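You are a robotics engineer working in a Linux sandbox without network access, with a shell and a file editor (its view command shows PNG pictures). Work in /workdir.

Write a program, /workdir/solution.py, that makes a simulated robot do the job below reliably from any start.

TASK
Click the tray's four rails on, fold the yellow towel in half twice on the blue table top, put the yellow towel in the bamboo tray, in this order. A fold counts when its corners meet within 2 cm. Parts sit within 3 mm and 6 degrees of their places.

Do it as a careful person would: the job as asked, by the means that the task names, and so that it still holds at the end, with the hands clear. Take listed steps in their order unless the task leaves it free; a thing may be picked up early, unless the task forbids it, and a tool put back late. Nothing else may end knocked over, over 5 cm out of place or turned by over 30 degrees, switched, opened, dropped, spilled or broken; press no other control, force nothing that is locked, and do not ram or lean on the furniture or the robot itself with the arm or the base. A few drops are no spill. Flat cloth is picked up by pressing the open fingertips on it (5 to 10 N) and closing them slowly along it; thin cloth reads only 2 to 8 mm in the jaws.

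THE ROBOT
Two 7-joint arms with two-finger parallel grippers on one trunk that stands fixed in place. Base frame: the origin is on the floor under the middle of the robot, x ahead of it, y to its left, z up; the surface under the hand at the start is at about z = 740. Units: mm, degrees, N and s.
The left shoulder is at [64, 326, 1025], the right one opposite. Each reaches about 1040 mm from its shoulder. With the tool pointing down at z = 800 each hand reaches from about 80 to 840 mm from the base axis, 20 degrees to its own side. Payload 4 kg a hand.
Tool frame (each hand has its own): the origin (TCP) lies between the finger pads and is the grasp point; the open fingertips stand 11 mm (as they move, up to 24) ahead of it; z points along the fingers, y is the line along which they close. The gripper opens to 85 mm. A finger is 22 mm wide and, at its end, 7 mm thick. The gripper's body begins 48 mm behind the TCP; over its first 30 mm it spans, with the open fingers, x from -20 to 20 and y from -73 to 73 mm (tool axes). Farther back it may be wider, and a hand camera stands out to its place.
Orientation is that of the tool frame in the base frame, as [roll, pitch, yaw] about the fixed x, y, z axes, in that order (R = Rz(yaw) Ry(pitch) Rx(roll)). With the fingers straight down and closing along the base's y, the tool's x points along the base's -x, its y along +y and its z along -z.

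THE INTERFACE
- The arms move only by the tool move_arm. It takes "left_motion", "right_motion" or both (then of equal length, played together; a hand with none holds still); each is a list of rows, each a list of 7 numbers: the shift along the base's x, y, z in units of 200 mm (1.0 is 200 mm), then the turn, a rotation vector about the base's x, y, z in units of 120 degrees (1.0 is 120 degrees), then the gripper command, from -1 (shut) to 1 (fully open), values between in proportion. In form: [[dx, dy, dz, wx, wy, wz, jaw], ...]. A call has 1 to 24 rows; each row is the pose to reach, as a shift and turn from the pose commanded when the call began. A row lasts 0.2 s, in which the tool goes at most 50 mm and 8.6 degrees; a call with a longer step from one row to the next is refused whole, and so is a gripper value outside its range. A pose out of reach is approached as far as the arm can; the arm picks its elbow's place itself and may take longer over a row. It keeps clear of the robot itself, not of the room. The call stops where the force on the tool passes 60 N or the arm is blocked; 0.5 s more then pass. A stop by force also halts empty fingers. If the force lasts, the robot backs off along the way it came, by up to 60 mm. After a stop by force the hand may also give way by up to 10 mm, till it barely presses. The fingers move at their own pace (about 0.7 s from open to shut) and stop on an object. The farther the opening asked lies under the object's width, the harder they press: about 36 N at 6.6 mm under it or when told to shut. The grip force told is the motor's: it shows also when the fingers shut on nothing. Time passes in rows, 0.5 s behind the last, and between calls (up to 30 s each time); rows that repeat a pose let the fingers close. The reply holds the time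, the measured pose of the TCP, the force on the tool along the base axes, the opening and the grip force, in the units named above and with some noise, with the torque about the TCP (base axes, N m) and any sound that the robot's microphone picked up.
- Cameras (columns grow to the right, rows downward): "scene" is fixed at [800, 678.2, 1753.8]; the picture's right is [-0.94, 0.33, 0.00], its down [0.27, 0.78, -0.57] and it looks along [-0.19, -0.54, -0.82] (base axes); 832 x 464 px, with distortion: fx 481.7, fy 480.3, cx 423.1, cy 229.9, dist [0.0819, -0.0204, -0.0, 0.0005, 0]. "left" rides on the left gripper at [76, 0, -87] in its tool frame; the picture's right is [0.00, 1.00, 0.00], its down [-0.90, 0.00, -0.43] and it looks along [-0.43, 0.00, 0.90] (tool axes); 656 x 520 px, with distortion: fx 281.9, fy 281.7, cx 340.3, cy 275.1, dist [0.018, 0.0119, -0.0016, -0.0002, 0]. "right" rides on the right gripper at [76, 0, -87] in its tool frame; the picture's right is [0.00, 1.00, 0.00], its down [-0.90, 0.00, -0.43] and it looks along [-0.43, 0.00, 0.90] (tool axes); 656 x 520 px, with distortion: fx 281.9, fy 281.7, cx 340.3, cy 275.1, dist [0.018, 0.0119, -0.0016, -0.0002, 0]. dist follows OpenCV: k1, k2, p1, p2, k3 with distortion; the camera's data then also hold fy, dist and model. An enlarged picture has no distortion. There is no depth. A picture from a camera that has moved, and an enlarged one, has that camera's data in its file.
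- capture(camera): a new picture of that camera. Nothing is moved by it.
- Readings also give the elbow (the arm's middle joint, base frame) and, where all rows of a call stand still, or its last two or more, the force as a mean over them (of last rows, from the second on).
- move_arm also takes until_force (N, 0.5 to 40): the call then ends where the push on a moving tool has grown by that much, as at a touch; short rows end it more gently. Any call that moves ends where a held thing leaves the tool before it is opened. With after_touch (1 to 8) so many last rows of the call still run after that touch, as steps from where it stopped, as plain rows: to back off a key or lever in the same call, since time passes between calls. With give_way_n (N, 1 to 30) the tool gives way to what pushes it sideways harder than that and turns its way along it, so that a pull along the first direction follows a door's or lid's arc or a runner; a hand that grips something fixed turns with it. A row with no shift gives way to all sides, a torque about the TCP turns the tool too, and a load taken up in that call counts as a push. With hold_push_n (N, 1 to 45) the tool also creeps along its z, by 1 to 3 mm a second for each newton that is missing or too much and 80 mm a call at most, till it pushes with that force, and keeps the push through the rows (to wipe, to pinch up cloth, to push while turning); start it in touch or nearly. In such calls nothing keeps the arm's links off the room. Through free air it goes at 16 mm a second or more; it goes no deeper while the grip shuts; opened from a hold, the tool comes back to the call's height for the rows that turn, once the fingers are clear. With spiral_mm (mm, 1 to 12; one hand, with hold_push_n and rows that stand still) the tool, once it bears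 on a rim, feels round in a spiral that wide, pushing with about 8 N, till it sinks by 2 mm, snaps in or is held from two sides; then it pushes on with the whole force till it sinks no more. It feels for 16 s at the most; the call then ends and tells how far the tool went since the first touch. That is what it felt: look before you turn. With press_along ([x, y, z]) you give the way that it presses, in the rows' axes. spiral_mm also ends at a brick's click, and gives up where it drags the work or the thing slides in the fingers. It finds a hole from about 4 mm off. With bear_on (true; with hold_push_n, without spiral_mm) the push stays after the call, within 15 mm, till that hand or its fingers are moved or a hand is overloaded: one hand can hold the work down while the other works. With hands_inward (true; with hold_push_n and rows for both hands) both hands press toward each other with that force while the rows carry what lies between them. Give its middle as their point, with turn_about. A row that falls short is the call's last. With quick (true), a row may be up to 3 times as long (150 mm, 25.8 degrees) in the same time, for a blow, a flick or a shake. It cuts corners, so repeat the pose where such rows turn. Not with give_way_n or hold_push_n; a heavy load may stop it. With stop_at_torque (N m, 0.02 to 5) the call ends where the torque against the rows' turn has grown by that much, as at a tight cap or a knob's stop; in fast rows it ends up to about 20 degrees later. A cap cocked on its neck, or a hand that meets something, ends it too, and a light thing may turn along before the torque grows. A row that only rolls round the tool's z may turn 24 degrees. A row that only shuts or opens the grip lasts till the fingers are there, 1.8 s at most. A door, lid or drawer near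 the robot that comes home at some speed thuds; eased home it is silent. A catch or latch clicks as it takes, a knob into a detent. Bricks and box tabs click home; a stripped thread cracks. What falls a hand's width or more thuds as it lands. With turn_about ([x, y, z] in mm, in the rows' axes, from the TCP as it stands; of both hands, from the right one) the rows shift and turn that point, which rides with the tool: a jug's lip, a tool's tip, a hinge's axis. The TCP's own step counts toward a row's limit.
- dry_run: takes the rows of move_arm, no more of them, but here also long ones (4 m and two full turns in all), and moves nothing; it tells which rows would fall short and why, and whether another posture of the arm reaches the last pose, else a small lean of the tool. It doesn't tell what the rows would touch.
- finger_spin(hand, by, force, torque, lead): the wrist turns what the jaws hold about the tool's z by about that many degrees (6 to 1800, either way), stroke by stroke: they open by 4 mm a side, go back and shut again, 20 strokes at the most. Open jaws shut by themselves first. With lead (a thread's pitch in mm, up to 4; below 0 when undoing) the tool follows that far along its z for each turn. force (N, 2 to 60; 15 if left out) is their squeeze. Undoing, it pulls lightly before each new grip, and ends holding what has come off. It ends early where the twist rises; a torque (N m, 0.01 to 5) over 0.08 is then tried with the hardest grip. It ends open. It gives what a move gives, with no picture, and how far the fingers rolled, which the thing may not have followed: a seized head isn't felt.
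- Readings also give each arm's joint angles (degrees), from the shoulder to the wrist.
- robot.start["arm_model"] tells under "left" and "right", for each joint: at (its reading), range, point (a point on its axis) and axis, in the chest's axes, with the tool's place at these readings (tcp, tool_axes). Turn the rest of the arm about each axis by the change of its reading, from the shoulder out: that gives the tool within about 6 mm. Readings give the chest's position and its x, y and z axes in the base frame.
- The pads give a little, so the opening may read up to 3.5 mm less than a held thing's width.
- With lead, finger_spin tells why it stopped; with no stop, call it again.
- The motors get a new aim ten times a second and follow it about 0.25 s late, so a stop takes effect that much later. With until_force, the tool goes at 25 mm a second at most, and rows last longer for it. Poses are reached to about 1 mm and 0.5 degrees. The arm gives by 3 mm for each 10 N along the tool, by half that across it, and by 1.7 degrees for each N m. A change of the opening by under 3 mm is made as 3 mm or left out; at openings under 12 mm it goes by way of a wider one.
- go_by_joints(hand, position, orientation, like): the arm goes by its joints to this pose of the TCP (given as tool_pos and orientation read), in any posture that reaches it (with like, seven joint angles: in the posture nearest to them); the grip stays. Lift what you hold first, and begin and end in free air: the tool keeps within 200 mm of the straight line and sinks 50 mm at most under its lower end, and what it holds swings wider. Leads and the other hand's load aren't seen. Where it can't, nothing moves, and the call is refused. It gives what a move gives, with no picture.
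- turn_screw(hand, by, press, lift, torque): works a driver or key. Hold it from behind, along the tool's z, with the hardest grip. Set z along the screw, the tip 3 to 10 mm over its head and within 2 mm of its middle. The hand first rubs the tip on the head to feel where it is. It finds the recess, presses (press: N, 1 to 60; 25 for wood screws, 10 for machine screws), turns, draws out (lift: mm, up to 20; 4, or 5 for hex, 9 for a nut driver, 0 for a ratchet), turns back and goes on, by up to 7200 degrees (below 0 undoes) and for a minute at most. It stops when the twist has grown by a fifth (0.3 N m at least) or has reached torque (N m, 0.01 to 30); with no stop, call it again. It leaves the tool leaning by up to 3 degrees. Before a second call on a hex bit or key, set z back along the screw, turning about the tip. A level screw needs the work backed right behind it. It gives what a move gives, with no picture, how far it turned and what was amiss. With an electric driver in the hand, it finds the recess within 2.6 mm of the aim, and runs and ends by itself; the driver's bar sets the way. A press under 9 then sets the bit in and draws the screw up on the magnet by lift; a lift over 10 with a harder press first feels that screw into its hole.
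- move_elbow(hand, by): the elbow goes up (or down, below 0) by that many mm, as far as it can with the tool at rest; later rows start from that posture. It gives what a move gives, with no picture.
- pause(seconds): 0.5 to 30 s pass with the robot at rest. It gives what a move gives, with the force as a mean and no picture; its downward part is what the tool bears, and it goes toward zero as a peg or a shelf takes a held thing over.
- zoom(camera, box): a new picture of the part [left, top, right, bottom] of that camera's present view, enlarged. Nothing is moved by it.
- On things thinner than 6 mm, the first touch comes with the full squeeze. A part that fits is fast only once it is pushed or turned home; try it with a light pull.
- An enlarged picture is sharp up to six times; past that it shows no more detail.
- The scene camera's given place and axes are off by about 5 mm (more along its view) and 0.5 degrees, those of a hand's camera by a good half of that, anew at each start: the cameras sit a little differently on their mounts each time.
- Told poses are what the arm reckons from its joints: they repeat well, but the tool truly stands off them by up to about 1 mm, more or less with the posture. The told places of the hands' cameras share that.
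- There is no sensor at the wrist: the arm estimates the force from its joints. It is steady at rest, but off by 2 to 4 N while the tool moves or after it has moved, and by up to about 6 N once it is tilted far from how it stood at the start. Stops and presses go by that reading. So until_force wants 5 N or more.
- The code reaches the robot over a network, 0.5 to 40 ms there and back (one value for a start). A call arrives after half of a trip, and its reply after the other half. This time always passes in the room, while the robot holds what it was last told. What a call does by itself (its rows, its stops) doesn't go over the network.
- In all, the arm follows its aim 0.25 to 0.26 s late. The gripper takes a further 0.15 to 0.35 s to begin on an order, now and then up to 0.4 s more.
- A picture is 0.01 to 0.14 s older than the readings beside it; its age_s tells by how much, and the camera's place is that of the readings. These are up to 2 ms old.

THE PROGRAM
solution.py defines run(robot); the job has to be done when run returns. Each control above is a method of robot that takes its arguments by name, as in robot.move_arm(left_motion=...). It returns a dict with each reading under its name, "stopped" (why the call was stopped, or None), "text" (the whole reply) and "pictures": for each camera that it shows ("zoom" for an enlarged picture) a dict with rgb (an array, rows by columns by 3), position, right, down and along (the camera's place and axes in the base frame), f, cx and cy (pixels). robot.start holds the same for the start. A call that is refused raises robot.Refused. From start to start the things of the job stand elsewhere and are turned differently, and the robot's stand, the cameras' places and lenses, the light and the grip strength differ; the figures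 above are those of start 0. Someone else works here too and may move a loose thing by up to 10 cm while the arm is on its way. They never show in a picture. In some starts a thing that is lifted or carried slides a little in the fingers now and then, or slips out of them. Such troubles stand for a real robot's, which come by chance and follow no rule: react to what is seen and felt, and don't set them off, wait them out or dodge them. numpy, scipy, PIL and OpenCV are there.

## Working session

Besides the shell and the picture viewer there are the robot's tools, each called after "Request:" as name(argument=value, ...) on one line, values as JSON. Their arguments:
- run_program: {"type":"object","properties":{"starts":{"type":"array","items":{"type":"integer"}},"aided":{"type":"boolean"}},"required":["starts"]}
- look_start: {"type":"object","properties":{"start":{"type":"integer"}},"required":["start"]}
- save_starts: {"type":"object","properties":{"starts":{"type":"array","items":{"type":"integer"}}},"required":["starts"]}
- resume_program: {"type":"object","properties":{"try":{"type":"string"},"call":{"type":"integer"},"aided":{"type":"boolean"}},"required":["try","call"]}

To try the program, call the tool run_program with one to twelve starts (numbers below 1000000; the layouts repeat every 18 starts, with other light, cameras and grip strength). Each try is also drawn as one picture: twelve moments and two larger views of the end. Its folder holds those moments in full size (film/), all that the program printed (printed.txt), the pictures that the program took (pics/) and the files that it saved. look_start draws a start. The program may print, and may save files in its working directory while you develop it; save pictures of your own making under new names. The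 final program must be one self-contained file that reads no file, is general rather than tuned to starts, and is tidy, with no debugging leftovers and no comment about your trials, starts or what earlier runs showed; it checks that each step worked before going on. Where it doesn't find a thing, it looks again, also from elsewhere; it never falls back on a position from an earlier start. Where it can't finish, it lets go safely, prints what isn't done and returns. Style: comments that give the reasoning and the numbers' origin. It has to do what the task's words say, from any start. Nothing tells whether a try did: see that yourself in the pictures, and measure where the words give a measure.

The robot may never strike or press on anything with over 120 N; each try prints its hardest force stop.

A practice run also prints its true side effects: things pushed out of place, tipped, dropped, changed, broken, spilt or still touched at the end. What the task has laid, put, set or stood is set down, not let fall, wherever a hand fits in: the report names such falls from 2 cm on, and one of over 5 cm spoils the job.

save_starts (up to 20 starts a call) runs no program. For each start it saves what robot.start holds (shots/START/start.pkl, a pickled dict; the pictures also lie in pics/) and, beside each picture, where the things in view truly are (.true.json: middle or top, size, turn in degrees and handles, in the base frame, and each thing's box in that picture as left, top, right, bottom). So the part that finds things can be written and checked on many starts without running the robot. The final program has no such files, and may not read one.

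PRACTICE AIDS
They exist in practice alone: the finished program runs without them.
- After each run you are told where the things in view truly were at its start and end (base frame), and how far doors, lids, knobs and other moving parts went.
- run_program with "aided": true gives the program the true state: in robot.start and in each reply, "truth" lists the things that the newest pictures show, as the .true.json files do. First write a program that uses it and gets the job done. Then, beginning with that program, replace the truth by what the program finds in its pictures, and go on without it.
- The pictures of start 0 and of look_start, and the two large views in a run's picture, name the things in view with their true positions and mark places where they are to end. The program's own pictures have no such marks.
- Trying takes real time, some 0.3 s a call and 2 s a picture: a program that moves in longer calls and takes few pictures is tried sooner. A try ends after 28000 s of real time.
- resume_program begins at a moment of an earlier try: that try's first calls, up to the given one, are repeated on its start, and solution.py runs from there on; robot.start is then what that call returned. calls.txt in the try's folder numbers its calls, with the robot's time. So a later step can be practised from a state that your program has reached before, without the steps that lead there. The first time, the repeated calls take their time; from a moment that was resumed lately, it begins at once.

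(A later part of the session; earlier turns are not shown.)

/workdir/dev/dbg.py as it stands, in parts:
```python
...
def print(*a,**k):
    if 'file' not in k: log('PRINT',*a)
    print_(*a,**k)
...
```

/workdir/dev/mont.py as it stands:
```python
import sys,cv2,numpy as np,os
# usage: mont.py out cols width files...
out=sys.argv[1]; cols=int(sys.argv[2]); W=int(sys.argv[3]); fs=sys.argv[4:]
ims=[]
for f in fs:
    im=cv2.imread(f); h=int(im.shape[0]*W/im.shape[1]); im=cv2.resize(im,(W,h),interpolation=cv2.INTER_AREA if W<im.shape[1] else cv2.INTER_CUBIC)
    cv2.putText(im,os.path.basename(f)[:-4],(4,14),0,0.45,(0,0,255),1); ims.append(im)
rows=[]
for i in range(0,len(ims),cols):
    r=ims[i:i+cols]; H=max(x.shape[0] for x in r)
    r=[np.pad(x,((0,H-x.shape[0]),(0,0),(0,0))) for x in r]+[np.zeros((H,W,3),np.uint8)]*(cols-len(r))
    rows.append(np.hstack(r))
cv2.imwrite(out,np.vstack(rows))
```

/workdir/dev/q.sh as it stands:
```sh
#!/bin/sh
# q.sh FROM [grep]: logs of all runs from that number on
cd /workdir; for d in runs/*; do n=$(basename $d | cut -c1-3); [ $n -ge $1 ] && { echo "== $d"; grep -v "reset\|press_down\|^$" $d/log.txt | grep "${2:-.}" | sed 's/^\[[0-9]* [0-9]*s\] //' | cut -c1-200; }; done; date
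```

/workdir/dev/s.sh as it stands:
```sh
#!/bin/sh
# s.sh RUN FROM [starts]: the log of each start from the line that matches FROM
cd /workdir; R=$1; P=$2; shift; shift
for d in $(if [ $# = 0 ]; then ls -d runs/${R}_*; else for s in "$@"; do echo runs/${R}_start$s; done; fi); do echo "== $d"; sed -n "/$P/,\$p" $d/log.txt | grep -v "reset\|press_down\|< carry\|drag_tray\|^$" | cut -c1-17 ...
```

```bash
cd /workdir; dev/s.sh 051 SPREAD 54 59 62 64 66 71 | cut -c1-190
```

```text
== runs/051_start54
[200 330s] SPREAD [450.5 314.5 453.2 311.4] [3.6 3.1 5.7 5.7] 3.46
[206 349s]   pinched [[-160,-193,1],[-147,203,1],[165,195,1],[156,-194,1]] (396 313 389 316 507 499) w 2.70 11.1 z 1 19
[208 354s]   carried [[-164,-5,43],[-132,-3,15],[174,23,42],[153,-6,34]] (43 309 37 317 339 286) w 2.70 2.40 z 232 254
[211 359s]   carried [[-163,3,33],[-129,9,5],[182,14,38],[154,0,28]] (45 313 33 317 345 284) w 2.70 2.40 z 223 244
[214 365s]   carried [[-164,180,1],[-136,215,1],[179,190,1],[154,189,1]] (45 316 25 319 343 292) w 2.70 2.40 z 12 32
[222 375s] FAILED tation=Rotation.from_matrix(axes(q)).as_euler("xyz", degrees=True).tolist())
  File "solution.py", line 1355, in g
    _N[0]+=1; r=f(**k)
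                ~^^^^^
           ~~~~~~~~~~~~^^
Refused: it found no way there; nothing moved
== runs/051_start59
[259 424s] SPREAD [451.9 308.7 456.3 317.1] [3.1 5.1 5.1 3.3] 8.32
[265 441s]   pinched [[-162,-186,1],[-151,195,1],[165,192,3],[151,-198,1]] (382 316 390 313 500 496) w 3.20 3.80 z 2 25
[267 444s]   carried [[-166,-14,49],[-153,-11,49],[159,24,40],[137,-58,46]] (13 314 85 306 327 294) w 3.20 3.80 z 234 258
[269 449s]   carried [[-160,-18,33],[-150,-4,37],[163,10,33],[147,-24,30]] (17 313 38 306 324 297) w 3.20 3.50 z 224 247
[272 456s]   carried [[-158,163,1],[-154,190,1],[162,192,3],[142,108,1]] (28 316 86 305 322 307) w 3.20 3.50 z 12 32
[283 469s] see 0.50 [[550,-85,741],[574,-98,741],[779,141,743],[702,181,741]] (27 315 87 306 322 307) 0.49 767
[283 469s] FOLD1 [324.9 213.8 313.7 225.6] [8.8 5.3 7.  8.8] 4.05
[290 492s]   pinched [[-80,-130,1],[-108,-125,1],[-111,124,1],[-33,121,1]] (28 249 78 255 256 258) w 4.80 4.80 z 3 32
[292 495s]   carried [[-85,-4,21],[-102,-11,42],[-120,15,50],[-80,-8,23]] (28 33 53 6 49 29) w 4.50 4.80 z 165 194
[294 499s]   carried [[-81,-13,13],[-88,-23,31],[-100,-2,20],[-68,-22,15]] (21 27 39 16 23 26) w 4.50 4.50 z 157 187
[296 503s]   carried [[-101,119,8],[-102,76,5],[-105,132,7],[-59,115,1]] (43 56 49 43 14 59) w 4.50 4.50 z 15 41
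[303 512s] see 0.28 [[652,36,748],[609,49,744],[665,30,746],[662,77,741]] (45 59 47 43 14 60) 0.27 773
[303 512s] FOLD2 [222.6 163.8 244.6 186.2] [14.3 10.9 13.9 14.3] 0.33
[317 536s] see 0.28 [[652,36,748],[609,49,744],[665,30,746],[662,77,741]] (45 59 47 43 14 60) 0.27 773
[323 547s]   pinched [[-110,48,2],[-97,3,1],[-115,60,9],[-65,53,1]] (47 60 50 45 15 60) w 5.80 9.90 z 5 45
[326 556s]   carried [[-105,0,105],[-90,-12,132],[-110,25,101],[-73,2,96]] (33 52 43 33 25 42) w 5.80 9.60 z 160 197
[328 559s]   carried [[-112,49,10],[-93,-10,9],[-112,64,10],[-72,57,9]] (62 77 41 41 15 70) w 5.80 9.60 z 18 55
[335 572s] see 0.25 [[564,-305,752],[497,-288,749],[579,-303,752],[571,-266,749]] (69 83 38 40 15 77) 0.25 784
[335 572s] STOWED [220.  149.3 241.9 156.5] [18.2 11.3 23.8 17. ] [ 513.3 -194.7] [ 490.6 -189.8   89.4]
[345 590s] END [[408,-450,751],[407,-381,749],[414,-464,751],[448,-446,749]] (69 83 39 40 15 77) 0.25 784
== runs/051_start62
[270 436s] SPREAD [454.8 311.5 445.2 318.4] [5.8 4.4 4.4 5.8] 8.94
[276 451s]   pinched [[-159,-198,1],[-151,197,1],[166,190,1],[158,-194,1]] (395 317 384 317 506 499) w 3.20 11.2 z 1 29
[278 454s]   carried [[-164,8,35],[-131,4,20],[181,-11,61],[137,-11,30]] (37 315 54 302 347 269) w 3.20 10.8 z 231 254
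[280 459s]   carried [[-170,1,28],[-126,0,10],[182,-20,60],[142,-16,18]] (47 313 58 312 354 268) w 3.20 10.8 z 222 243
[283 465s]   carried [[-172,176,1],[-132,215,1],[183,180,1],[143,197,2]] (56 316 43 316 355 275) w 3.20 10.4 z 12 32
[294 477s] see 0.54 [[552,-105,741],[608,-99,741],[784,164,741],[771,123,741]] (56 316 43 316 355 275) 0.54 758
[294 477s] FOLD1 [362.5 213.9 315.  249.2] [46.  10.2 10.2 46. ] 23.6
[301 498s]   pinched [[-96,-143,1],[-128,-101,1],[-111,141,1],[-122,104,2]] (53 243 39 248 285 205) w 3.20 4.40 z 2 34
[303 501s]   carried [[-81,-19,16],[-123,-14,68],[-104,1,35],[-116,-7,66]] (67 41 34 62 36 11) w 3.20 4.40 z 175 207
[305 506s]   carried [[-81,-12,11],[-104,-25,59],[-108,10,32],[-106,1,49]] (55 44 19 47 41 28) w 2.90 4.40 z 167 197
[307 511s]   carried [[-79,157,1],[-120,96,2],[-109,140,1],[-110,118,1]] (73 45 22 50 35 24) w 2.90 4.40 z 11 39
[316 522s] see 0.30 [[687,45,741],[617,26,742],[662,22,741],[641,29,741]] (73 45 22 49 34 24) 0.29 772
[316 522s] FOLD2 [249.3 169.9 234.7 193.6] [23.9  8.6  7.5 23.9] 16.7
[330 548s] see 0.31 [[687,45,741],[617,26,742],[662,22,741],[641,29,741]] (73 45 22 49 34 24) 0.29 772
[336 560s]   pinched [[-78,92,1],[-117,31,2],[-111,67,1],[-110,51,1]] (72 37 17 52 41 21) w 11.2 8.80 z 5 46
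[339 568s]   carried [[-73,14,61],[-106,12,108],[-109,17,94],[-108,13,109]] (57 15 16 59 49 2) w 8.50 6.80 z 160 195
[341 571s]   carried [[-69,65,9],[-111,14,9],[-111,65,9],[-109,48,9]] (67 51 17 44 42 34) w 8.50 6.80 z 20 58
[348 586s] see 0.25 [[577,-259,749],[524,-300,749],[578,-295,749],[560,-295,749]] (67 54 18 40 36 36) 0.24 783
[348 586s] STOWED [216.1 158.7 241.4 152.4] [ 6.5  7.8 10.3 12.1] [ 499.5 -192. ] [ 489.3 -190.8   89.8]
[358 605s] END [[675,-366,749],[680,-433,749],[706,-385,749],[697,-400,749]] (67 55 17 40 36 37) 0.25 783
== runs/051_start64
[306 469s] SPREAD [450.3 313.8 448.3 316. ] [3.7 4.5 3.  3.4] 7.91
[312 483s]   pinched [[-156,-203,1],[-151,200,1],[164,193,2],[157,-196,1]] (403 315 389 313 510 501) w 2.40 11.2 z 1 33
[314 486s]   carried [[-151,-13,19],[-151,22,34],[160,13,36],[162,-4,35]] (38 312 17 314 313 315) w 2.40 11.2 z 231 261
[316 490s]   carried [[-150,4,9],[-146,17,24],[166,9,35],[163,5,29]] (20 313 8 314 317 309) w 2.40 11.2 z 222 251
[319 496s]   carried [[-151,206,1],[-148,196,3],[163,194,3],[164,192,2]] (11 311 2 315 314 312) w 2.40 11.2 z 12 38
[328 506s] see 0.52 [[590,-109,741],[582,-100,743],[780,141,743],[779,143,741]] (12 312 3 315 314 313) 0.51 754
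[328 506s] FOLD1 [316.5 228.4 321.8 228.3] [3.8 3.8 3.7 3. ] 1.86
[335 526s]   pinched [[-118,-126,1],[-107,-125,3],[-112,124,3],[-108,134,2]] (11 249 10 260 250 259) w 4.40 4.40 z 2 33
[337 528s]   carried [[-113,3,36],[-105,-1,40],[-110,11,43],[-84,2,7]] (10 13 45 41 11 39) w 4.40 3.20 z 166 199
[339 532s]   carried [[-103,-23,30],[-90,-25,34],[-108,26,35],[-82,-10,1]] (14 54 55 38 49 37) w 4.10 3.20 z 157 189
[341 536s]   carried [[-114,125,2],[-108,110,1],[-112,124,6],[-86,158,1]] (16 16 43 44 4 53) w 4.10 3.20 z 12 39
[348 546s] see 0.29 [[651,23,742],[639,33,741],[650,25,747],[691,38,741]] (16 15 43 43 5 52) 0.28 759
[348 546s] FOLD2 [242.2 155.9 230.  200.4] [32.   2.8  4.5 32. ] 17.8
[361 570s] see 0.29 [[651,23,742],[639,33,741],[650,25,747],[691,38,741]] (16 15 43 43 5 52) 0.28 759
[367 581s]   pinched [[-110,58,2],[-106,42,1],[-111,46,12],[-79,91,1]] (16 13 56 45 15 55) w 6.50 8.00 z 4 38
[370 589s]   carried [[-105,12,94],[-92,5,97],[-110,13,114],[-74,13,66]] (15 26 60 42 21 37) w 6.50 7.70 z 160 193
[372 593s]   carried [[-109,47,11],[-96,39,9],[-111,33,10],[-80,73,10]] (15 17 51 39 14 37) w 6.00 7.70 z 20 57
[379 606s] see 0.26 [[554,-309,751],[547,-296,749],[555,-309,756],[583,-283,749]] (15 17 39 39 5 38) 0.26 771
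[379 606s] STOWED [238.9 153.1 221.9 178.3] [39.2  3.5  8.7 39.2] [ 496.5 -196.3] [ 489.7 -196.    87.3]
[388 622s] END [[357,-526,751],[365,-514,749],[357,-527,754],[393,-542,749]] (15 16 39 39 3 40) 0.26 770
== runs/051_start66
[227 357s] SPREAD [447.8 312.6 444.6 316.2] [3.7 4.3 3.6 3.7] 2.62
[233 370s]   pinched [[-160,-193,1],[-156,192,1],[156,195,1],[155,-197,6]] (385 312 392 315 501 498) w 2.90 2.40 z 2 31
[235 373s]   carried [[-166,-17,44],[-154,-4,39],[154,4,32],[149,-2,32]] (18 308 8 315 321 303) w 2.90 2.40 z 229 259
[237 377s]   carried [[-164,-9,31],[-152,-6,29],[158,8,28],[151,1,25]] (13 310 10 315 322 303) w 2.90 2.40 z 220 250
[240 384s]   carried [[-164,185,1],[-155,191,1],[158,195,2],[154,193,1]] (11 313 5 318 322 309) w 2.90 2.40 z 12 38
[249 393s] see 0.49 [[564,-104,741],[576,-101,741],[779,136,742],[775,134,741]] (12 312 5 318 322 308) 0.48 768
[249 393s] FOLD1 [322.7 215.6 318.2 215.8] [ 9.6  4.3 13.5  9.6] 6.27
[255 405s]   STOP stopped in row 3 (right hand): the held thing left the tool None
[255 407s] FAILED ^^^^^^^
                      for w in np.linspace(span - 4, 0, int(span / 5))] for h in HANDS}, rest=2, hold_push_n=7)
                      ^^^^^^^^^^^^^^^^^^^^^^^^^^^^^^^^^^^^^^^^^^^^^^^^^^^^^^^^^^^^^^^^^^^^^^^^^^^^^^^^^^^^^^^^^
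  File "solution.py", line 308, in move
    raise Mishap(reply["stopped"].split(";")[0])
<run_path>.Mishap: stopped in row 3 (right hand): the held thing left the tool
== runs/051_start71
[182 310s] SPREAD [453.3 311.6 453.6 314.6] [3.4 3.9 7.5 7.5] 0.03
[188 327s]   pinched [[-162,-196,1],[-154,188,1],[156,191,1],[153,-202,1]] (384 310 393 315 501 496) w 3.20 2.30 z 1 33
[190 330s]   carried [[-172,-8,40],[-153,3,41],[156,-6,40],[141,-9,27]] (22 309 20 313 328 295) w 2.30 2.00 z 234 266
[192 335s]   carried [[-171,5,29],[-150,11,31],[159,-2,34],[141,-4,19]] (22 309 23 313 330 292) w 2.30 2.00 z 223 255
[195 342s]   carried [[-173,188,1],[-155,192,2],[157,195,1],[141,205,1]] (19 311 19 315 330 296) w 2.30 2.00 z 11 42
[206 353s] see 0.52 [[560,-112,741],[575,-100,742],[777,136,741],[775,118,741]] (19 311 18 315 330 296) 0.51 756
[206 353s] FOLD1 [329.8 224.5 318.8 228.9] [10.1 10.1  7.8  6.7] 4.36
[213 373s]   pinched [[-118,-125,1],[-120,-106,2],[-111,134,1],[-118,126,1]] (19 240 11 251 259 232) w 8.50 10.4 z 2 28
[215 375s]   carried [[-21,-60,1],[-95,-18,48],[-107,14,32],[-20,37,2]] (97 37 95 96 117 104) w 3.20 10.4 z 169 189
[217 379s]   carried [[-3,-111,1],[-77,4,46],[-103,3,26],[31,-17,1]] (144 33 138 100 153 119) w 3.20 2.90 z 160 189
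[219 384s]   carried [[-21,86,1],[-91,108,1],[-120,128,1],[47,188,2]] (73 35 177 122 107 160) w 3.20 2.90 z 12 36
[228 394s] see 0.32 [[644,122,741],[639,49,741],[650,17,741],[763,152,742]] (73 34 176 123 105 161) 0.31 779
[228 394s] FOLD2 [237.7 194.8 230.9 171. ] [34.2 29.3 11.8 11.8] 15.1
[244 420s] see 0.32 [[644,122,741],[639,49,741],[650,17,741],[763,152,742]] (73 34 176 123 105 161) 0.31 779
[250 431s]   pinched [[-20,30,1],[-91,43,1],[-113,63,1],[62,130,2]] (72 30 187 130 98 177) w 4.40 5.20 z 3 48
[253 441s]   carried [[189,-13,1],[-101,9,116],[-110,13,98],[169,24,52]] (312 21 283 66 315 278) w 4.40 5.20 z 160 194
[255 444s]   carried [[188,54,1],[-112,37,10],[-110,63,9],[159,69,59]] (301 26 273 67 298 277) w 4.40 5.20 z 18 69
[264 459s] see 0.24 [[583,-7,741],[547,-308,749],[571,-308,749],[597,-35,795]] (303 24 278 62 301 281) 0.25 808
[264 459s] STOWED [316.8 142.2 282.7 226.1] [97.9 59.7 56.8 97.9] [ 561.2 -161. ] [ 499.  -189.9   87.2]
[278 480s] END [[799,-383,741],[484,-372,749],[489,-397,749],[763,-398,795]] (315 25 278 67 310 284) 0.25 810
```

```bash
cd /workdir; for r in 011 012 013 014 015 016 017 018 019 020 021 022 045 046 047 048 049 050; do d=$(ls -d runs/${r}_* | head -1); echo $d $(ls $d/pics/*.png | wc -l) zoom $(ls $d/pics | grep -c 'zoom.png'); done; which gcc g++ cc clang; python3 -c "import numba" ; python3 -c "import mujoco"; nproc; free -g | head -2
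```

```text
runs/011_start0 8 zoom 0
runs/012_start0 6 zoom 0
runs/013_start0 11 zoom 0
runs/014_start0 12 zoom 0
runs/015_start0 16 zoom 0
runs/016_start0 23 zoom 3
runs/017_start0 27 zoom 0
runs/018_start0 19 zoom 4
runs/019_start0 11 zoom 0
runs/020_start0 13 zoom 0
runs/021_start0 18 zoom 1
runs/022_start0 9 zoom 1
runs/045_start38 16 zoom 6
runs/046_start38 6 zoom 0
runs/047_start38 6 zoom 0
runs/048_start38 6 zoom 0
runs/049_start38 6 zoom 0
runs/050_start42 14 zoom 3
2
               total        used        free      shared  buff/cache   available
Mem:               3           0           3           0           0           3which: no gcc in (/usr/local/sbin:/usr/local/bin:/usr/sbin:/usr/bin:/sbin:/bin)
which: no g++ in (/usr/local/sbin:/usr/local/bin:/usr/sbin:/usr/bin:/sbin:/bin)
which: no cc in (/usr/local/sbin:/usr/local/bin:/usr/sbin:/usr/bin:/sbin:/bin)
which: no clang in (/usr/local/sbin:/usr/local/bin:/usr/sbin:/usr/bin:/sbin:/bin)
Traceback (most recent call last):
  File "<string>", line 1, in <module>
    import numba
ModuleNotFoundError: No module named 'numba'
```

```bash
cd /workdir; cat runs/045_start38/log.txt | cut -c1-200; python3 dev/mont.py pics/m.png 3 520 runs/045_start38/pics/*zoom.png
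```

```text
[0 0s] VARIANT s='044_start38',c=200,clear=65
[6 337s] < press_down None [537.4 124.4] [674.2   8.2]
[7 337s] down [[-106,-158,1],[-114,-151,6],[-111,162,4],[-106,159,1]] (12 313 6 318 320 311) w 85.1 85.1 z 0 16
[10 352s] pinched [[-103,-127,1],[-110,-120,5],[-113,127,2],[-109,125,1]] (10 248 5 252 254 245) w 3.90 4.40 z 2 33
[13 354s] half [[-84,-112,1],[-96,-100,3],[-112,94,5],[-109,92,1]] (17 194 6 205 208 192) w 3.90 4.40 z 65 96
[16 356s] up [[-66,-8,26],[-90,-11,59],[-112,14,55],[-107,9,53]] (41 34 7 52 58 27) w 3.90 4.40 z 181 212
[19 359s] swung [[-69,-16,23],[-91,-19,56],[-111,16,54],[-106,4,53]] (40 41 13 52 62 28) w 3.70 4.40 z 181 211
[22 364s] laid [[-67,106,1],[-93,104,2],[-111,128,1],[-102,128,1]] (26 30 9 42 49 26) w 3.70 4.40 z 12 38
[29 371s] free [[-67,106,1],[-93,104,2],[-110,128,1],[-102,128,1]] (26 29 8 42 48 26) w 49.7 50.4 z 12 21
```

View /workdir/pics/m.png

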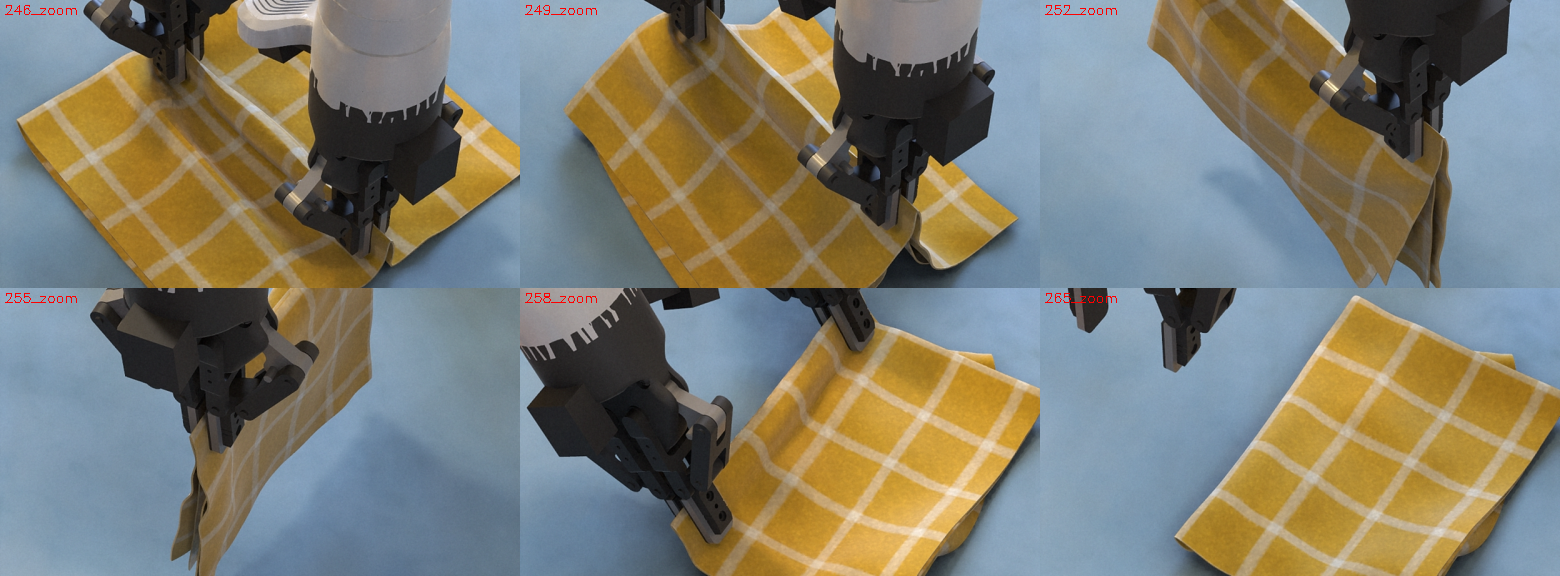

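```bash
cd /workdir; for r in 014 015 016 017 018 ; do d=$(ls -d runs/${r}_* | head -1); echo "== $d"; ls $d | tr '\n' ' ' | cut -c1-100; echo; (cat $d/log.txt 2>/dev/null || cat $d/printed.txt) | grep -v "^ *$" | grep "\[\[\|==\|shut" | cut -c1-170 | head -40; done
```

```text
== runs/014_start0
calls.txt film film.png log.txt pics printed.txt solution.py 

start corners [[469.0, 406.0, 741.0], [480.0, -45.0, 741.0], [738.0, -39.0, 741.0], [742.0, 394.0, 742.0]] sides [273. 451. 258. 433.] open 0.88 top 771.0
   shut left [497.  384.9 765.6  91.3   0.5   0.1   0. ] w 2.9 F [-1.3  0.   7. ]  {}
   shut right [506.8 -21.8 765.6 -88.5   0.5   0.1   0. ] w 2.2 F [0.4 1.9 7. ]  {}
pinched corners [[496.0, 406.0, 743.0], [488.0, -32.0, 741.0], [752.0, -42.0, 741.0], [756.0, 405.0, 757.0]] sides [260. 438. 264. 447.] open 0.92 top 760.0
hang corners [[690.0, 407.0, 1075.0], [692.0, -21.0, 1039.0], [709.0, -43.0, 820.0], [735.0, 390.0, 819.0]] sides [260. 430. 221. 434.] open 0.17 top 1088.0
laid corners [[399.0, 407.0, 753.0], [406.0, -20.0, 741.0], [651.0, -45.0, 741.0], [661.0, 403.0, 757.0]] sides [262. 427. 246. 448.] open 0.86 top 767.0
top corners [[366.0, 413.0, 741.0], [378.0, -21.0, 741.0], [651.0, -45.0, 741.0], [662.0, 402.0, 757.0]] sides [297. 434. 274. 447.] open 0.9 top 760.0
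== runs/015_start0
calls.txt film film.png log.txt pics printed.txt solution.py 

start corners [[366.0, 413.0, 741.0], [378.0, -21.0, 741.0], [651.0, -45.0, 741.0], [662.0, 402.0, 757.0]] sides [297. 434. 274. 447.] open 0.9 top 760.0
   shut left [636.3 380.4 765.6  88.8   0.3  -0.2   0. ] w 4.3 F [-1.2  1.1  6.3]  {}
   shut right [626.7 -21.6 765.4 -91.4   0.3   0.4   0. ] w 2.5 F [-1.5  1.   7.4]  {}
pinched corners [[380.0, 422.0, 741.0], [392.0, -27.0, 741.0], [627.0, -43.0, 741.0], [655.0, 396.0, 755.0]] sides [277. 449. 236. 440.] open 0.9 top 757.0
hang corners [[606.0, 418.0, 795.0], [632.0, -30.0, 792.0], [620.0, -45.0, 1053.0], [643.0, 402.0, 1057.0]] sides [265. 449. 262. 448.] open 0.1 top 1074.0
taut corners [[618.0, 417.0, 795.0], [630.0, -29.0, 791.0], [620.0, -43.0, 1045.0], [644.0, 407.0, 1058.0]] sides [264. 446. 255. 451.] open 0.07 top 1074.0
half corners [[660.0, 417.0, 748.0], [654.0, -35.0, 756.0], [502.0, -42.0, 862.0], [523.0, 408.0, 869.0]] sides [183. 452. 185. 451.] open 0.53 top 886.0
near corners [[660.0, 417.0, 748.0], [657.0, -35.0, 755.0], [612.0, -42.0, 766.0], [633.0, 407.0, 773.0]] sides [ 38. 452.  47. 450.] open 0.49 top 789.0
down corners [[675.0, 425.0, 749.0], [667.0, -24.0, 758.0], [634.0, -32.0, 746.0], [656.0, 417.0, 755.0]] sides [ 21. 449.  36. 450.] open 0.51 top 770.0
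top corners [[686.0, 424.0, 746.0], [674.0, -24.0, 752.0], [659.0, -30.0, 742.0], [671.0, 420.0, 758.0]] sides [ 20. 448.  19. 450.] open 0.51 top 758.0
== runs/016_start0
calls.txt film film.png log.txt pics printed.txt solution.py 

start corners [[686.0, 424.0, 746.0], [674.0, -24.0, 752.0], [659.0, -30.0, 742.0], [671.0, 420.0, 758.0]] sides [ 20. 448.  19. 450.] open 0.51 top 758.0
   shut right [593.9  -3.8 766.   -0.1   0.5   0.5   0. ] w 3.6 F [-0.8  0.2  7. ]  {}
pinched corners [[683.0, 404.0, 746.0], [653.0, -40.0, 757.0], [639.0, -44.0, 745.0], [668.0, 399.0, 759.0]] sides [ 20. 445.  19. 444.] open 0.48 top 767.0
hang corners [[634.0, -17.0, 775.0], [593.0, -54.0, 1211.0], [576.0, -46.0, 1217.0], [629.0, 2.0, 797.0]] sides [ 29. 439.  20. 426.] open 0.06 top 1227.0
half corners [[635.0, -43.0, 746.0], [608.0, 146.0, 960.0], [602.0, 151.0, 963.0], [606.0, 2.0, 741.0]] sides [ 54. 287.   8. 267.] open 0.17 top 973.0
30 corners [[635.0, -43.0, 747.0], [594.0, -24.0, 837.0], [580.0, -19.0, 850.0], [606.0, 2.0, 741.0]] sides [ 54. 101.  20. 114.] open 0.15 top 871.0
down corners [[634.0, -48.0, 741.0], [602.0, -32.0, 767.0], [594.0, -42.0, 770.0], [607.0, 1.0, 741.0]] sides [56. 44. 13. 53.] open 0.16 top 798.0
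top corners [[615.0, -31.0, 741.0], [606.0, -29.0, 762.0], [589.0, -35.0, 769.0], [607.0, 5.0, 741.0]] sides [37. 23. 19. 52.] open 0.17 top 797.0
   shut right [533.4  31.4 769.8  -0.1   0.5   0.1   0. ] w 6.5 F [-1.2 -1.7  7.1]  {}
pinched corners [[617.0, -27.0, 741.0], [606.0, -19.0, 765.0], [585.0, -25.0, 770.0], [608.0, 18.0, 741.0]] sides [46. 28. 22. 57.] open 0.15 top 793.0
hang corners [[592.0, -9.0, 925.0], [600.0, 10.0, 961.0], [588.0, 1.0, 967.0], [592.0, 28.0, 902.0]] sides [44. 41. 16. 70.] open 0.1 top 1046.0
over corners [[712.0, -96.0, 928.0], [705.0, -108.0, 962.0], [720.0, -109.0, 971.0], [689.0, -123.0, 904.0]] sides [43. 37. 18. 75.] open 0.1 top 1054.0
in corners [[579.0, -194.0, 792.0], [560.0, -225.0, 803.0], [570.0, -224.0, 810.0], [573.0, -178.0, 770.0]] sides [28. 38. 12. 61.] open 0.12 top 813.0
top corners [[587.0, -174.0, 781.0], [570.0, -202.0, 797.0], [578.0, -204.0, 805.0], [583.0, -165.0, 758.0]] sides [25. 36. 11. 61.] open 0.14 top 813.0
== runs/017_start0
calls.txt film film.png log.txt pics printed.txt solution.py 

start corners [[366.0, 413.0, 741.0], [378.0, -21.0, 741.0], [651.0, -45.0, 741.0], [662.0, 402.0, 757.0]] sides [297. 434. 274. 447.] open 0.9 top 760.0
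   shut left [633.8 -14.4 765.7  -4.6   0.2  -0.3   0. ] w 3.2 F [-2.6  1.8  7.1]  {}
   shut right [404.3   6.4 765.5  -5.2   0.5   0.1   0. ] w 3.6 F [ 0.7 -1.5  7.9]  {}
pinched corners [[372.0, 407.0, 741.0], [383.0, -10.0, 741.0], [655.0, -29.0, 741.0], [673.0, 381.0, 757.0]] sides [303. 417. 273. 411.] open 0.89 top 761.0
hang corners [[595.0, -19.0, 779.0], [566.0, -2.0, 1166.0], [571.0, 269.0, 1173.0], [539.0, 250.0, 786.0]] sides [275. 388. 271. 389.] open 0.08 top 1202.0
taut corners [[698.0, -22.0, 768.0], [670.0, -7.0, 1157.0], [672.0, 272.0, 1165.0], [666.0, 249.0, 775.0]] sides [273. 390. 279. 391.] open 0.08 top 1193.0
half corners [[640.0, -50.0, 741.0], [438.0, -11.0, 915.0], [443.0, 272.0, 920.0], [635.0, 260.0, 746.0]] sides [310. 269. 283. 259.] open 0.52 top 949.0
down corners [[643.0, -51.0, 741.0], [582.0, -22.0, 742.0], [592.0, 260.0, 744.0], [626.0, 259.0, 746.0]] sides [311.  68. 282.  34.] open 0.47 top 773.0
top corners [[647.0, -52.0, 741.0], [623.0, -26.0, 742.0], [624.0, 255.0, 743.0], [641.0, 257.0, 744.0]] sides [309.  35. 281.  17.] open 0.47 top 768.0
start corners [[647.0, -52.0, 741.0], [623.0, -26.0, 742.0], [624.0, 255.0, 743.0], [641.0, 257.0, 744.0]] sides [309.  35. 281.  17.] open 0.47 top 768.0
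   shut left [615.1 -10.3 767.5   0.2   0.1   0.1   0. ] w 2.9 F [-1.3  0.4  7.6]  {}
   shut right [430.3 -10.9 763.8   0.1  -0.    0.3   0. ] w 0.0 F [ 0.3 -2.3  7.1]  {}
pinched corners [[645.0, -57.0, 741.0], [627.0, -17.0, 741.0], [631.0, 245.0, 745.0], [642.0, 254.0, 746.0]] sides [311.  44. 262.  14.] open 0.45 top 768.0
hang corners [[700.0, 61.0, 773.0], [559.0, 236.0, 1036.0], [589.0, 282.0, 799.0], [642.0, 254.0, 745.0]] sides [203. 346. 243.  81.] open 0.22 top 1058.0
taut corners [[674.0, 128.0, 762.0], [638.0, 256.0, 1027.0], [665.0, 305.0, 791.0], [642.0, 254.0, 746.0]] sides [131. 296. 243.  72.] open 0.2 top 1049.0
half corners [[673.0, 129.0, 760.0], [484.0, 256.0, 855.0], [641.0, 280.0, 742.0], [643.0, 255.0, 742.0]] sides [131. 247. 195.  25.] open 0.21 top 876.0
down corners [[672.0, 130.0, 758.0], [593.0, 262.0, 752.0], [640.0, 281.0, 743.0], [642.0, 256.0, 742.0]] sides [131. 154.  51.  25.] open 0.2 top 811.0
top corners [[672.0, 130.0, 758.0], [597.0, 266.0, 746.0], [638.0, 281.0, 742.0], [640.0, 256.0, 742.0]] sides [131. 156.  44.  25.] open 0.21 top 812.0
== runs/018_start0
calls.txt film film.png log.txt pics printed.txt solution.py 

== both on, sym
   shut right [635.9  12.  766.6  -0.2   0.1  -0.2   0. ] w 11.5 F [-0.2  0.9  6.5]  {}
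pinched corners [[689.0, 409.0, 745.0], [679.0, -9.0, 741.0], [662.0, -10.0, 746.0], [677.0, 402.0, 757.0]] sides [ 18. 418.  18. 412.] open 0.49 top 767.0
up corners [[689.0, 409.0, 745.0], [676.0, -7.0, 747.0], [660.0, 37.0, 790.0], [677.0, 402.0, 757.0]] sides [ 18. 416.  64. 367.] open 0.48 top 824.0
after corners [[689.0, 407.0, 745.0], [677.0, -41.0, 747.0], [655.0, 21.0, 743.0], [678.0, 398.0, 757.0]] sides [ 19. 448.  66. 378.] open 0.51 top 769.0
== fence, pinned, tilt 2
   shut left [648.7 382.5 766.2  -0.1   0.3  -1.8   0. ] w 2.2 F [0.4 4.3 7. ]  {}
pinched corners [[666.0, 404.0, 750.0], [682.0, -32.0, 746.0], [661.0, 32.0, 743.0], [653.0, 383.0, 765.0]] sides [ 29. 436.  67. 352.] open 0.49 top 770.0
up corners [[689.0, 416.0, 750.0], [682.0, -32.0, 746.0], [661.0, 32.0, 743.0], [652.0, 355.0, 829.0]] sides [106. 448.  67. 334.] open 0.49 top 829.0
after corners [[697.0, 457.0, 747.0], [691.0, 6.0, 746.0], [670.0, 70.0, 743.0], [673.0, 412.0, 758.0]] sides [ 52. 451.  67. 342.] open 0.5 top 770.0
== both on, pinned 10N
   shut left [592.8 269.7 766.5  90.2   0.7   0.1   0. ] w 10.8 F [ 3.8  1.4 10.3]  {}
pinched corners [[697.0, 433.0, 745.0], [695.0, 23.0, 747.0], [665.0, 83.0, 746.0], [664.0, 397.0, 757.0]] sides [ 50. 410.  67. 314.] open 0.44 top 772.0
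up corners [[690.0, 413.0, 745.0], [697.0, 39.0, 744.0], [661.0, 97.0, 742.0], [652.0, 383.0, 756.0]] sides [ 50. 374.  68. 286.] open 0.41 top 827.0
after corners [[690.0, 432.0, 746.0], [696.0, 31.0, 742.0], [666.0, 92.0, 742.0], [657.0, 395.0, 758.0]] sides [ 51. 401.  68. 304.] open 0.45 top 785.0
== fence sym
   shut left [662.5 108.9 765.8  89.9  -2.   -0.1   0. ] w 5.0 F [-0.1  1.6  6.5]  {}
pinched corners [[688.0, 436.0, 746.0], [697.0, 60.0, 766.0], [663.0, 93.0, 744.0], [657.0, 397.0, 758.0]] sides [ 51. 377.  52. 304.] open 0.41 top 781.0
up corners [[686.0, 440.0, 747.0], [662.0, 49.0, 825.0], [637.0, 94.0, 809.0], [658.0, 398.0, 759.0]] sides [ 52. 399.  54. 309.] open 0.38 top 834.0
after corners [[686.0, 440.0, 747.0], [721.0, 44.0, 741.0], [686.0, 95.0, 744.0], [658.0, 398.0, 759.0]] sides [ 52. 398.  62. 305.] open 0.45 top 779.0
top corners [[686.0, 440.0, 747.0], [721.0, 44.0, 741.0], [686.0, 95.0, 744.0], [658.0, 398.0, 759.0]] sides [ 52. 398.  62. 305.] open 0.45 top 779.0
```

```bash
cd /workdir; for d in runs/04[5-9]* runs/050* runs/051_start5[46]; do echo $d $(stat -c '%y' $d/solution.py | cut -c12-19) $(stat -c '%y' $d/log.txt | cut -c12-19) $(stat -c '%y' $d/film.png | cut -c12-19) $(tail -1 $d/calls.txt | cut -c1-50); done; dev/q.sh 46 | head -50; ls -la --time-style=full-iso runs/051_start64/*.pkl | awk '{print $7,$9}' | cut -c1-8,19-
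```

```text
runs/045_start38 09:43:57 09:59:12 00:00:00 229 370.7 s zoom
runs/046_start38 10:01:31 10:03:24 00:00:00 212 351.5 s capture
runs/047_start38 10:05:17 10:07:18 00:00:00 212 354.1 s capture
runs/048_start38 10:08:44 10:10:35 00:00:00 212 352.0 s capture
runs/049_start38 10:12:35 10:14:39 00:00:00 212 352.9 s capture
runs/050_start42 10:21:47 10:32:42 00:00:00 233 353.9 s zoom
runs/051_start54 10:39:42 10:53:12 00:00:00 221 375.5 s capture
runs/051_start56 10:39:44 10:47:11 00:00:00 179 284.1 s move_arm
== runs/046_start38
VARIANT s='044_start38',c=200,clear=50,stop=1,span=50
pinched [[-100,-142,1],[-104,-136,6],[-122,127,3],[-112,138,1]] (9 264 14 280 270 274) w 3.20 4.80 z 2 24
half [[-79,-112,1],[-91,-103,4],[-131,77,1],[-109,95,1]] (15 184 28 208 195 199) w 3.20 2.30 z 75 94
up [[-27,-37,1],[-89,-3,45],[-129,2,86],[8,13,1]] (83 58 162 60 139 108) w 3.20 2.30 z 184 203
== runs/047_start38
VARIANT s='044_start38',c=200,clear=50,stop=1,span=85,push=11
pinched [[-107,-124,1],[-114,-116,6],[-115,124,2],[-110,123,1]] (11 241 5 246 248 239) w 6.00 5.30 z 2 34
half [[-86,-109,1],[-93,-101,4],[-111,97,5],[-107,95,1]] (11 199 6 205 208 197) w 3.90 4.80 z 62 92
up [[-76,-29,27],[-87,-31,46],[-111,-3,40],[-103,-9,40]] (22 37 10 37 46 27) w 3.90 4.80 z 166 195
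== runs/048_start38
VARIANT s='044_start38',c=200,clear=50,stop=1,span=65,inset=40
pinched [[-111,-121,1],[-117,-115,5],[-110,130,3],[-106,126,1]] (9 245 5 247 250 242) w 4.80 4.80 z 2 34
half [[-109,-92,1],[-116,-87,2],[-109,99,3],[-106,95,1]] (8 186 5 187 191 182) w 3.20 4.80 z 71 101
up [[-113,-4,53],[-116,-12,58],[-108,15,54],[-103,-5,51]] (10 28 20 10 19 16) w 3.20 4.80 z 176 205
== runs/049_start38
VARIANT s='044_start38',c=200,clear=50,stop=1,span=34
pinched [[-109,-142,1],[-117,-136,6],[-114,145,2],[-111,142,1]] (11 281 4 285 287 278) w 5.50 4.40 z 2 19
half [[-111,-94,1],[-118,-88,3],[-115,96,5],[-112,94,1]] (10 183 5 189 190 182) w 5.50 3.20 z 81 96
up [[-108,-10,48],[-116,-18,61],[-114,5,51],[-109,-8,48]] (17 25 14 2 16 18) w 5.50 3.20 z 192 208
== runs/050_start42
[[699.1 -68.7]
 [704.1 366.6]
 [393.2 378.7]
 [393.5 -23.1]] [1.  1.  1.  0.7] [309.6 418.6]
see 0.80 [[387,395,741],[395,47,741],[701,31,741],[701,402,742]] (348 306 371 314 481 469) 0.79 779
see 0.93 [[391,392,741],[397,-8,741],[698,-70,741],[706,384,741]] (400 307 454 315 555 499) 0.91 767
see 1.02 [[387,386,741],[389,-67,741],[703,-70,741],[703,384,741]] (453 314 454 316 555 550) 0.99 746
== runs/051_start54
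< calibrate_on_tray None [ 608.7 -246.3   42.7] [ 3.8  3.  -4.5 -0.2  1.  -0. ] table [672.  32.]
< measure_rail ([451.5 185.1 747.5] 260.6 210.0 90.0 0.00) left true ([460. 184. 747.] -9.00 90)
> hand_over ([451.5 185.1 747.5] 260.6 210.0 90.0 0.00)
> seat_rail 210.0
< rail_in_hand -12.1 true (-11.6 -1.57 20.8 2) tray [ 609.6 -247.3   42.7] ([ 610. -247.  758.] 133.0 0)
  heard  snap
< measure_rail ([578.6 241.9 747.5] 311.0 140.0 90.0 0.00) left true ([584. 247. 747.] -49.0 90)
> hand_over ([578.6 241.9 747.5] 311.0 140.0 90.0 0.00)
> seat_rail 140.0
< rail_in_hand -14.1 true (-12.4 0.70 16.8 1) tray [ 609.4 -246.7   42.6] ([ 610. -247.  758.] 133.0 0)
  heard  snap
< measure_rail ([463.7 400.9 747.5] 37.2 210.0 90.0 0.00) left true ([459. 405. 747.] 127.0 90)
> hand_over ([463.7 400.9 747.5] 37.2 210.0 90.0 0.00)
> seat_rail 210.0
< rail_in_hand -13.8 true (-13.7 -0.12 17.9 0) tray [ 610.3 -246.5   42.4] ([ 611. -247.  758.] 133.0 0)
  heard  snap
< measure_rail ([708.  426.2 747.5] 151.6 140.0 90.0 0.00) left true ([704. 421. 747.] 152.0 90)
> hand_over ([708.  426.2 747.5] 151.6 140.0 90.0 0.00)
> seat_rail 140.0
< rail_in_hand -10.6 true (-9.23 0.76 17.1 0) tray [ 610.3 -245.9   42.3] ([ 611. -246.  758.] 133.0 0)
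  heard  snap
11:00:42 runs/051_start64/state.pkl
10:48:56 runs/051_start64/state238.pkl
10:49:01 runs/051_start64/state240.pkl
10:50:07 runs/051_start64/state250.pkl
10:50:56 runs/051_start64/state261.pkl
10:51:35 runs/051_start64/state270.pkl
10:52:21 runs/051_start64/state279.pkl
10:52:58 runs/051_start64/state288.pkl
10:53:21 runs/051_start64/state297.pkl
10:53:44 runs/051_start64/state306.pkl
10:55:23 runs/051_start64/state328.pkl
10:57:36 runs/051_start64/state348.pkl
10:58:12 runs/051_start64/state361.pkl
11:00:42 runs/051_start64/state379.pkl
```

```bash
cd /workdir; python3 - <<'E'
from PIL import Image
a=[Image.open(f'runs/045_start38/pics/{n}_zoom.png') for n in (246,249,252)]
print(a[0].size)
W,H=a[0].size
boxes=[(.55,.55,.95,1.0),(.6,.45,1.0,.98),(.55,.35,.95,1.0)]
ims=[im.crop((int(b[0]*W),int(b[1]*H),int(b[2]*W),int(b[3]*H))) for im,b in zip(a,boxes)]
ims=[i.resize((int(i.width*520/i.height),520),Image.LANCZOS) for i in ims]
m=Image.new('RGB',(sum(i.width for i in ims),520)); x=0
for i in ims: m.paste(i,(x,0)); x+=i.width
m.save('pics/m.png'); print(m.size)
E
```

```text
(832, 461)
(2118, 520)
```

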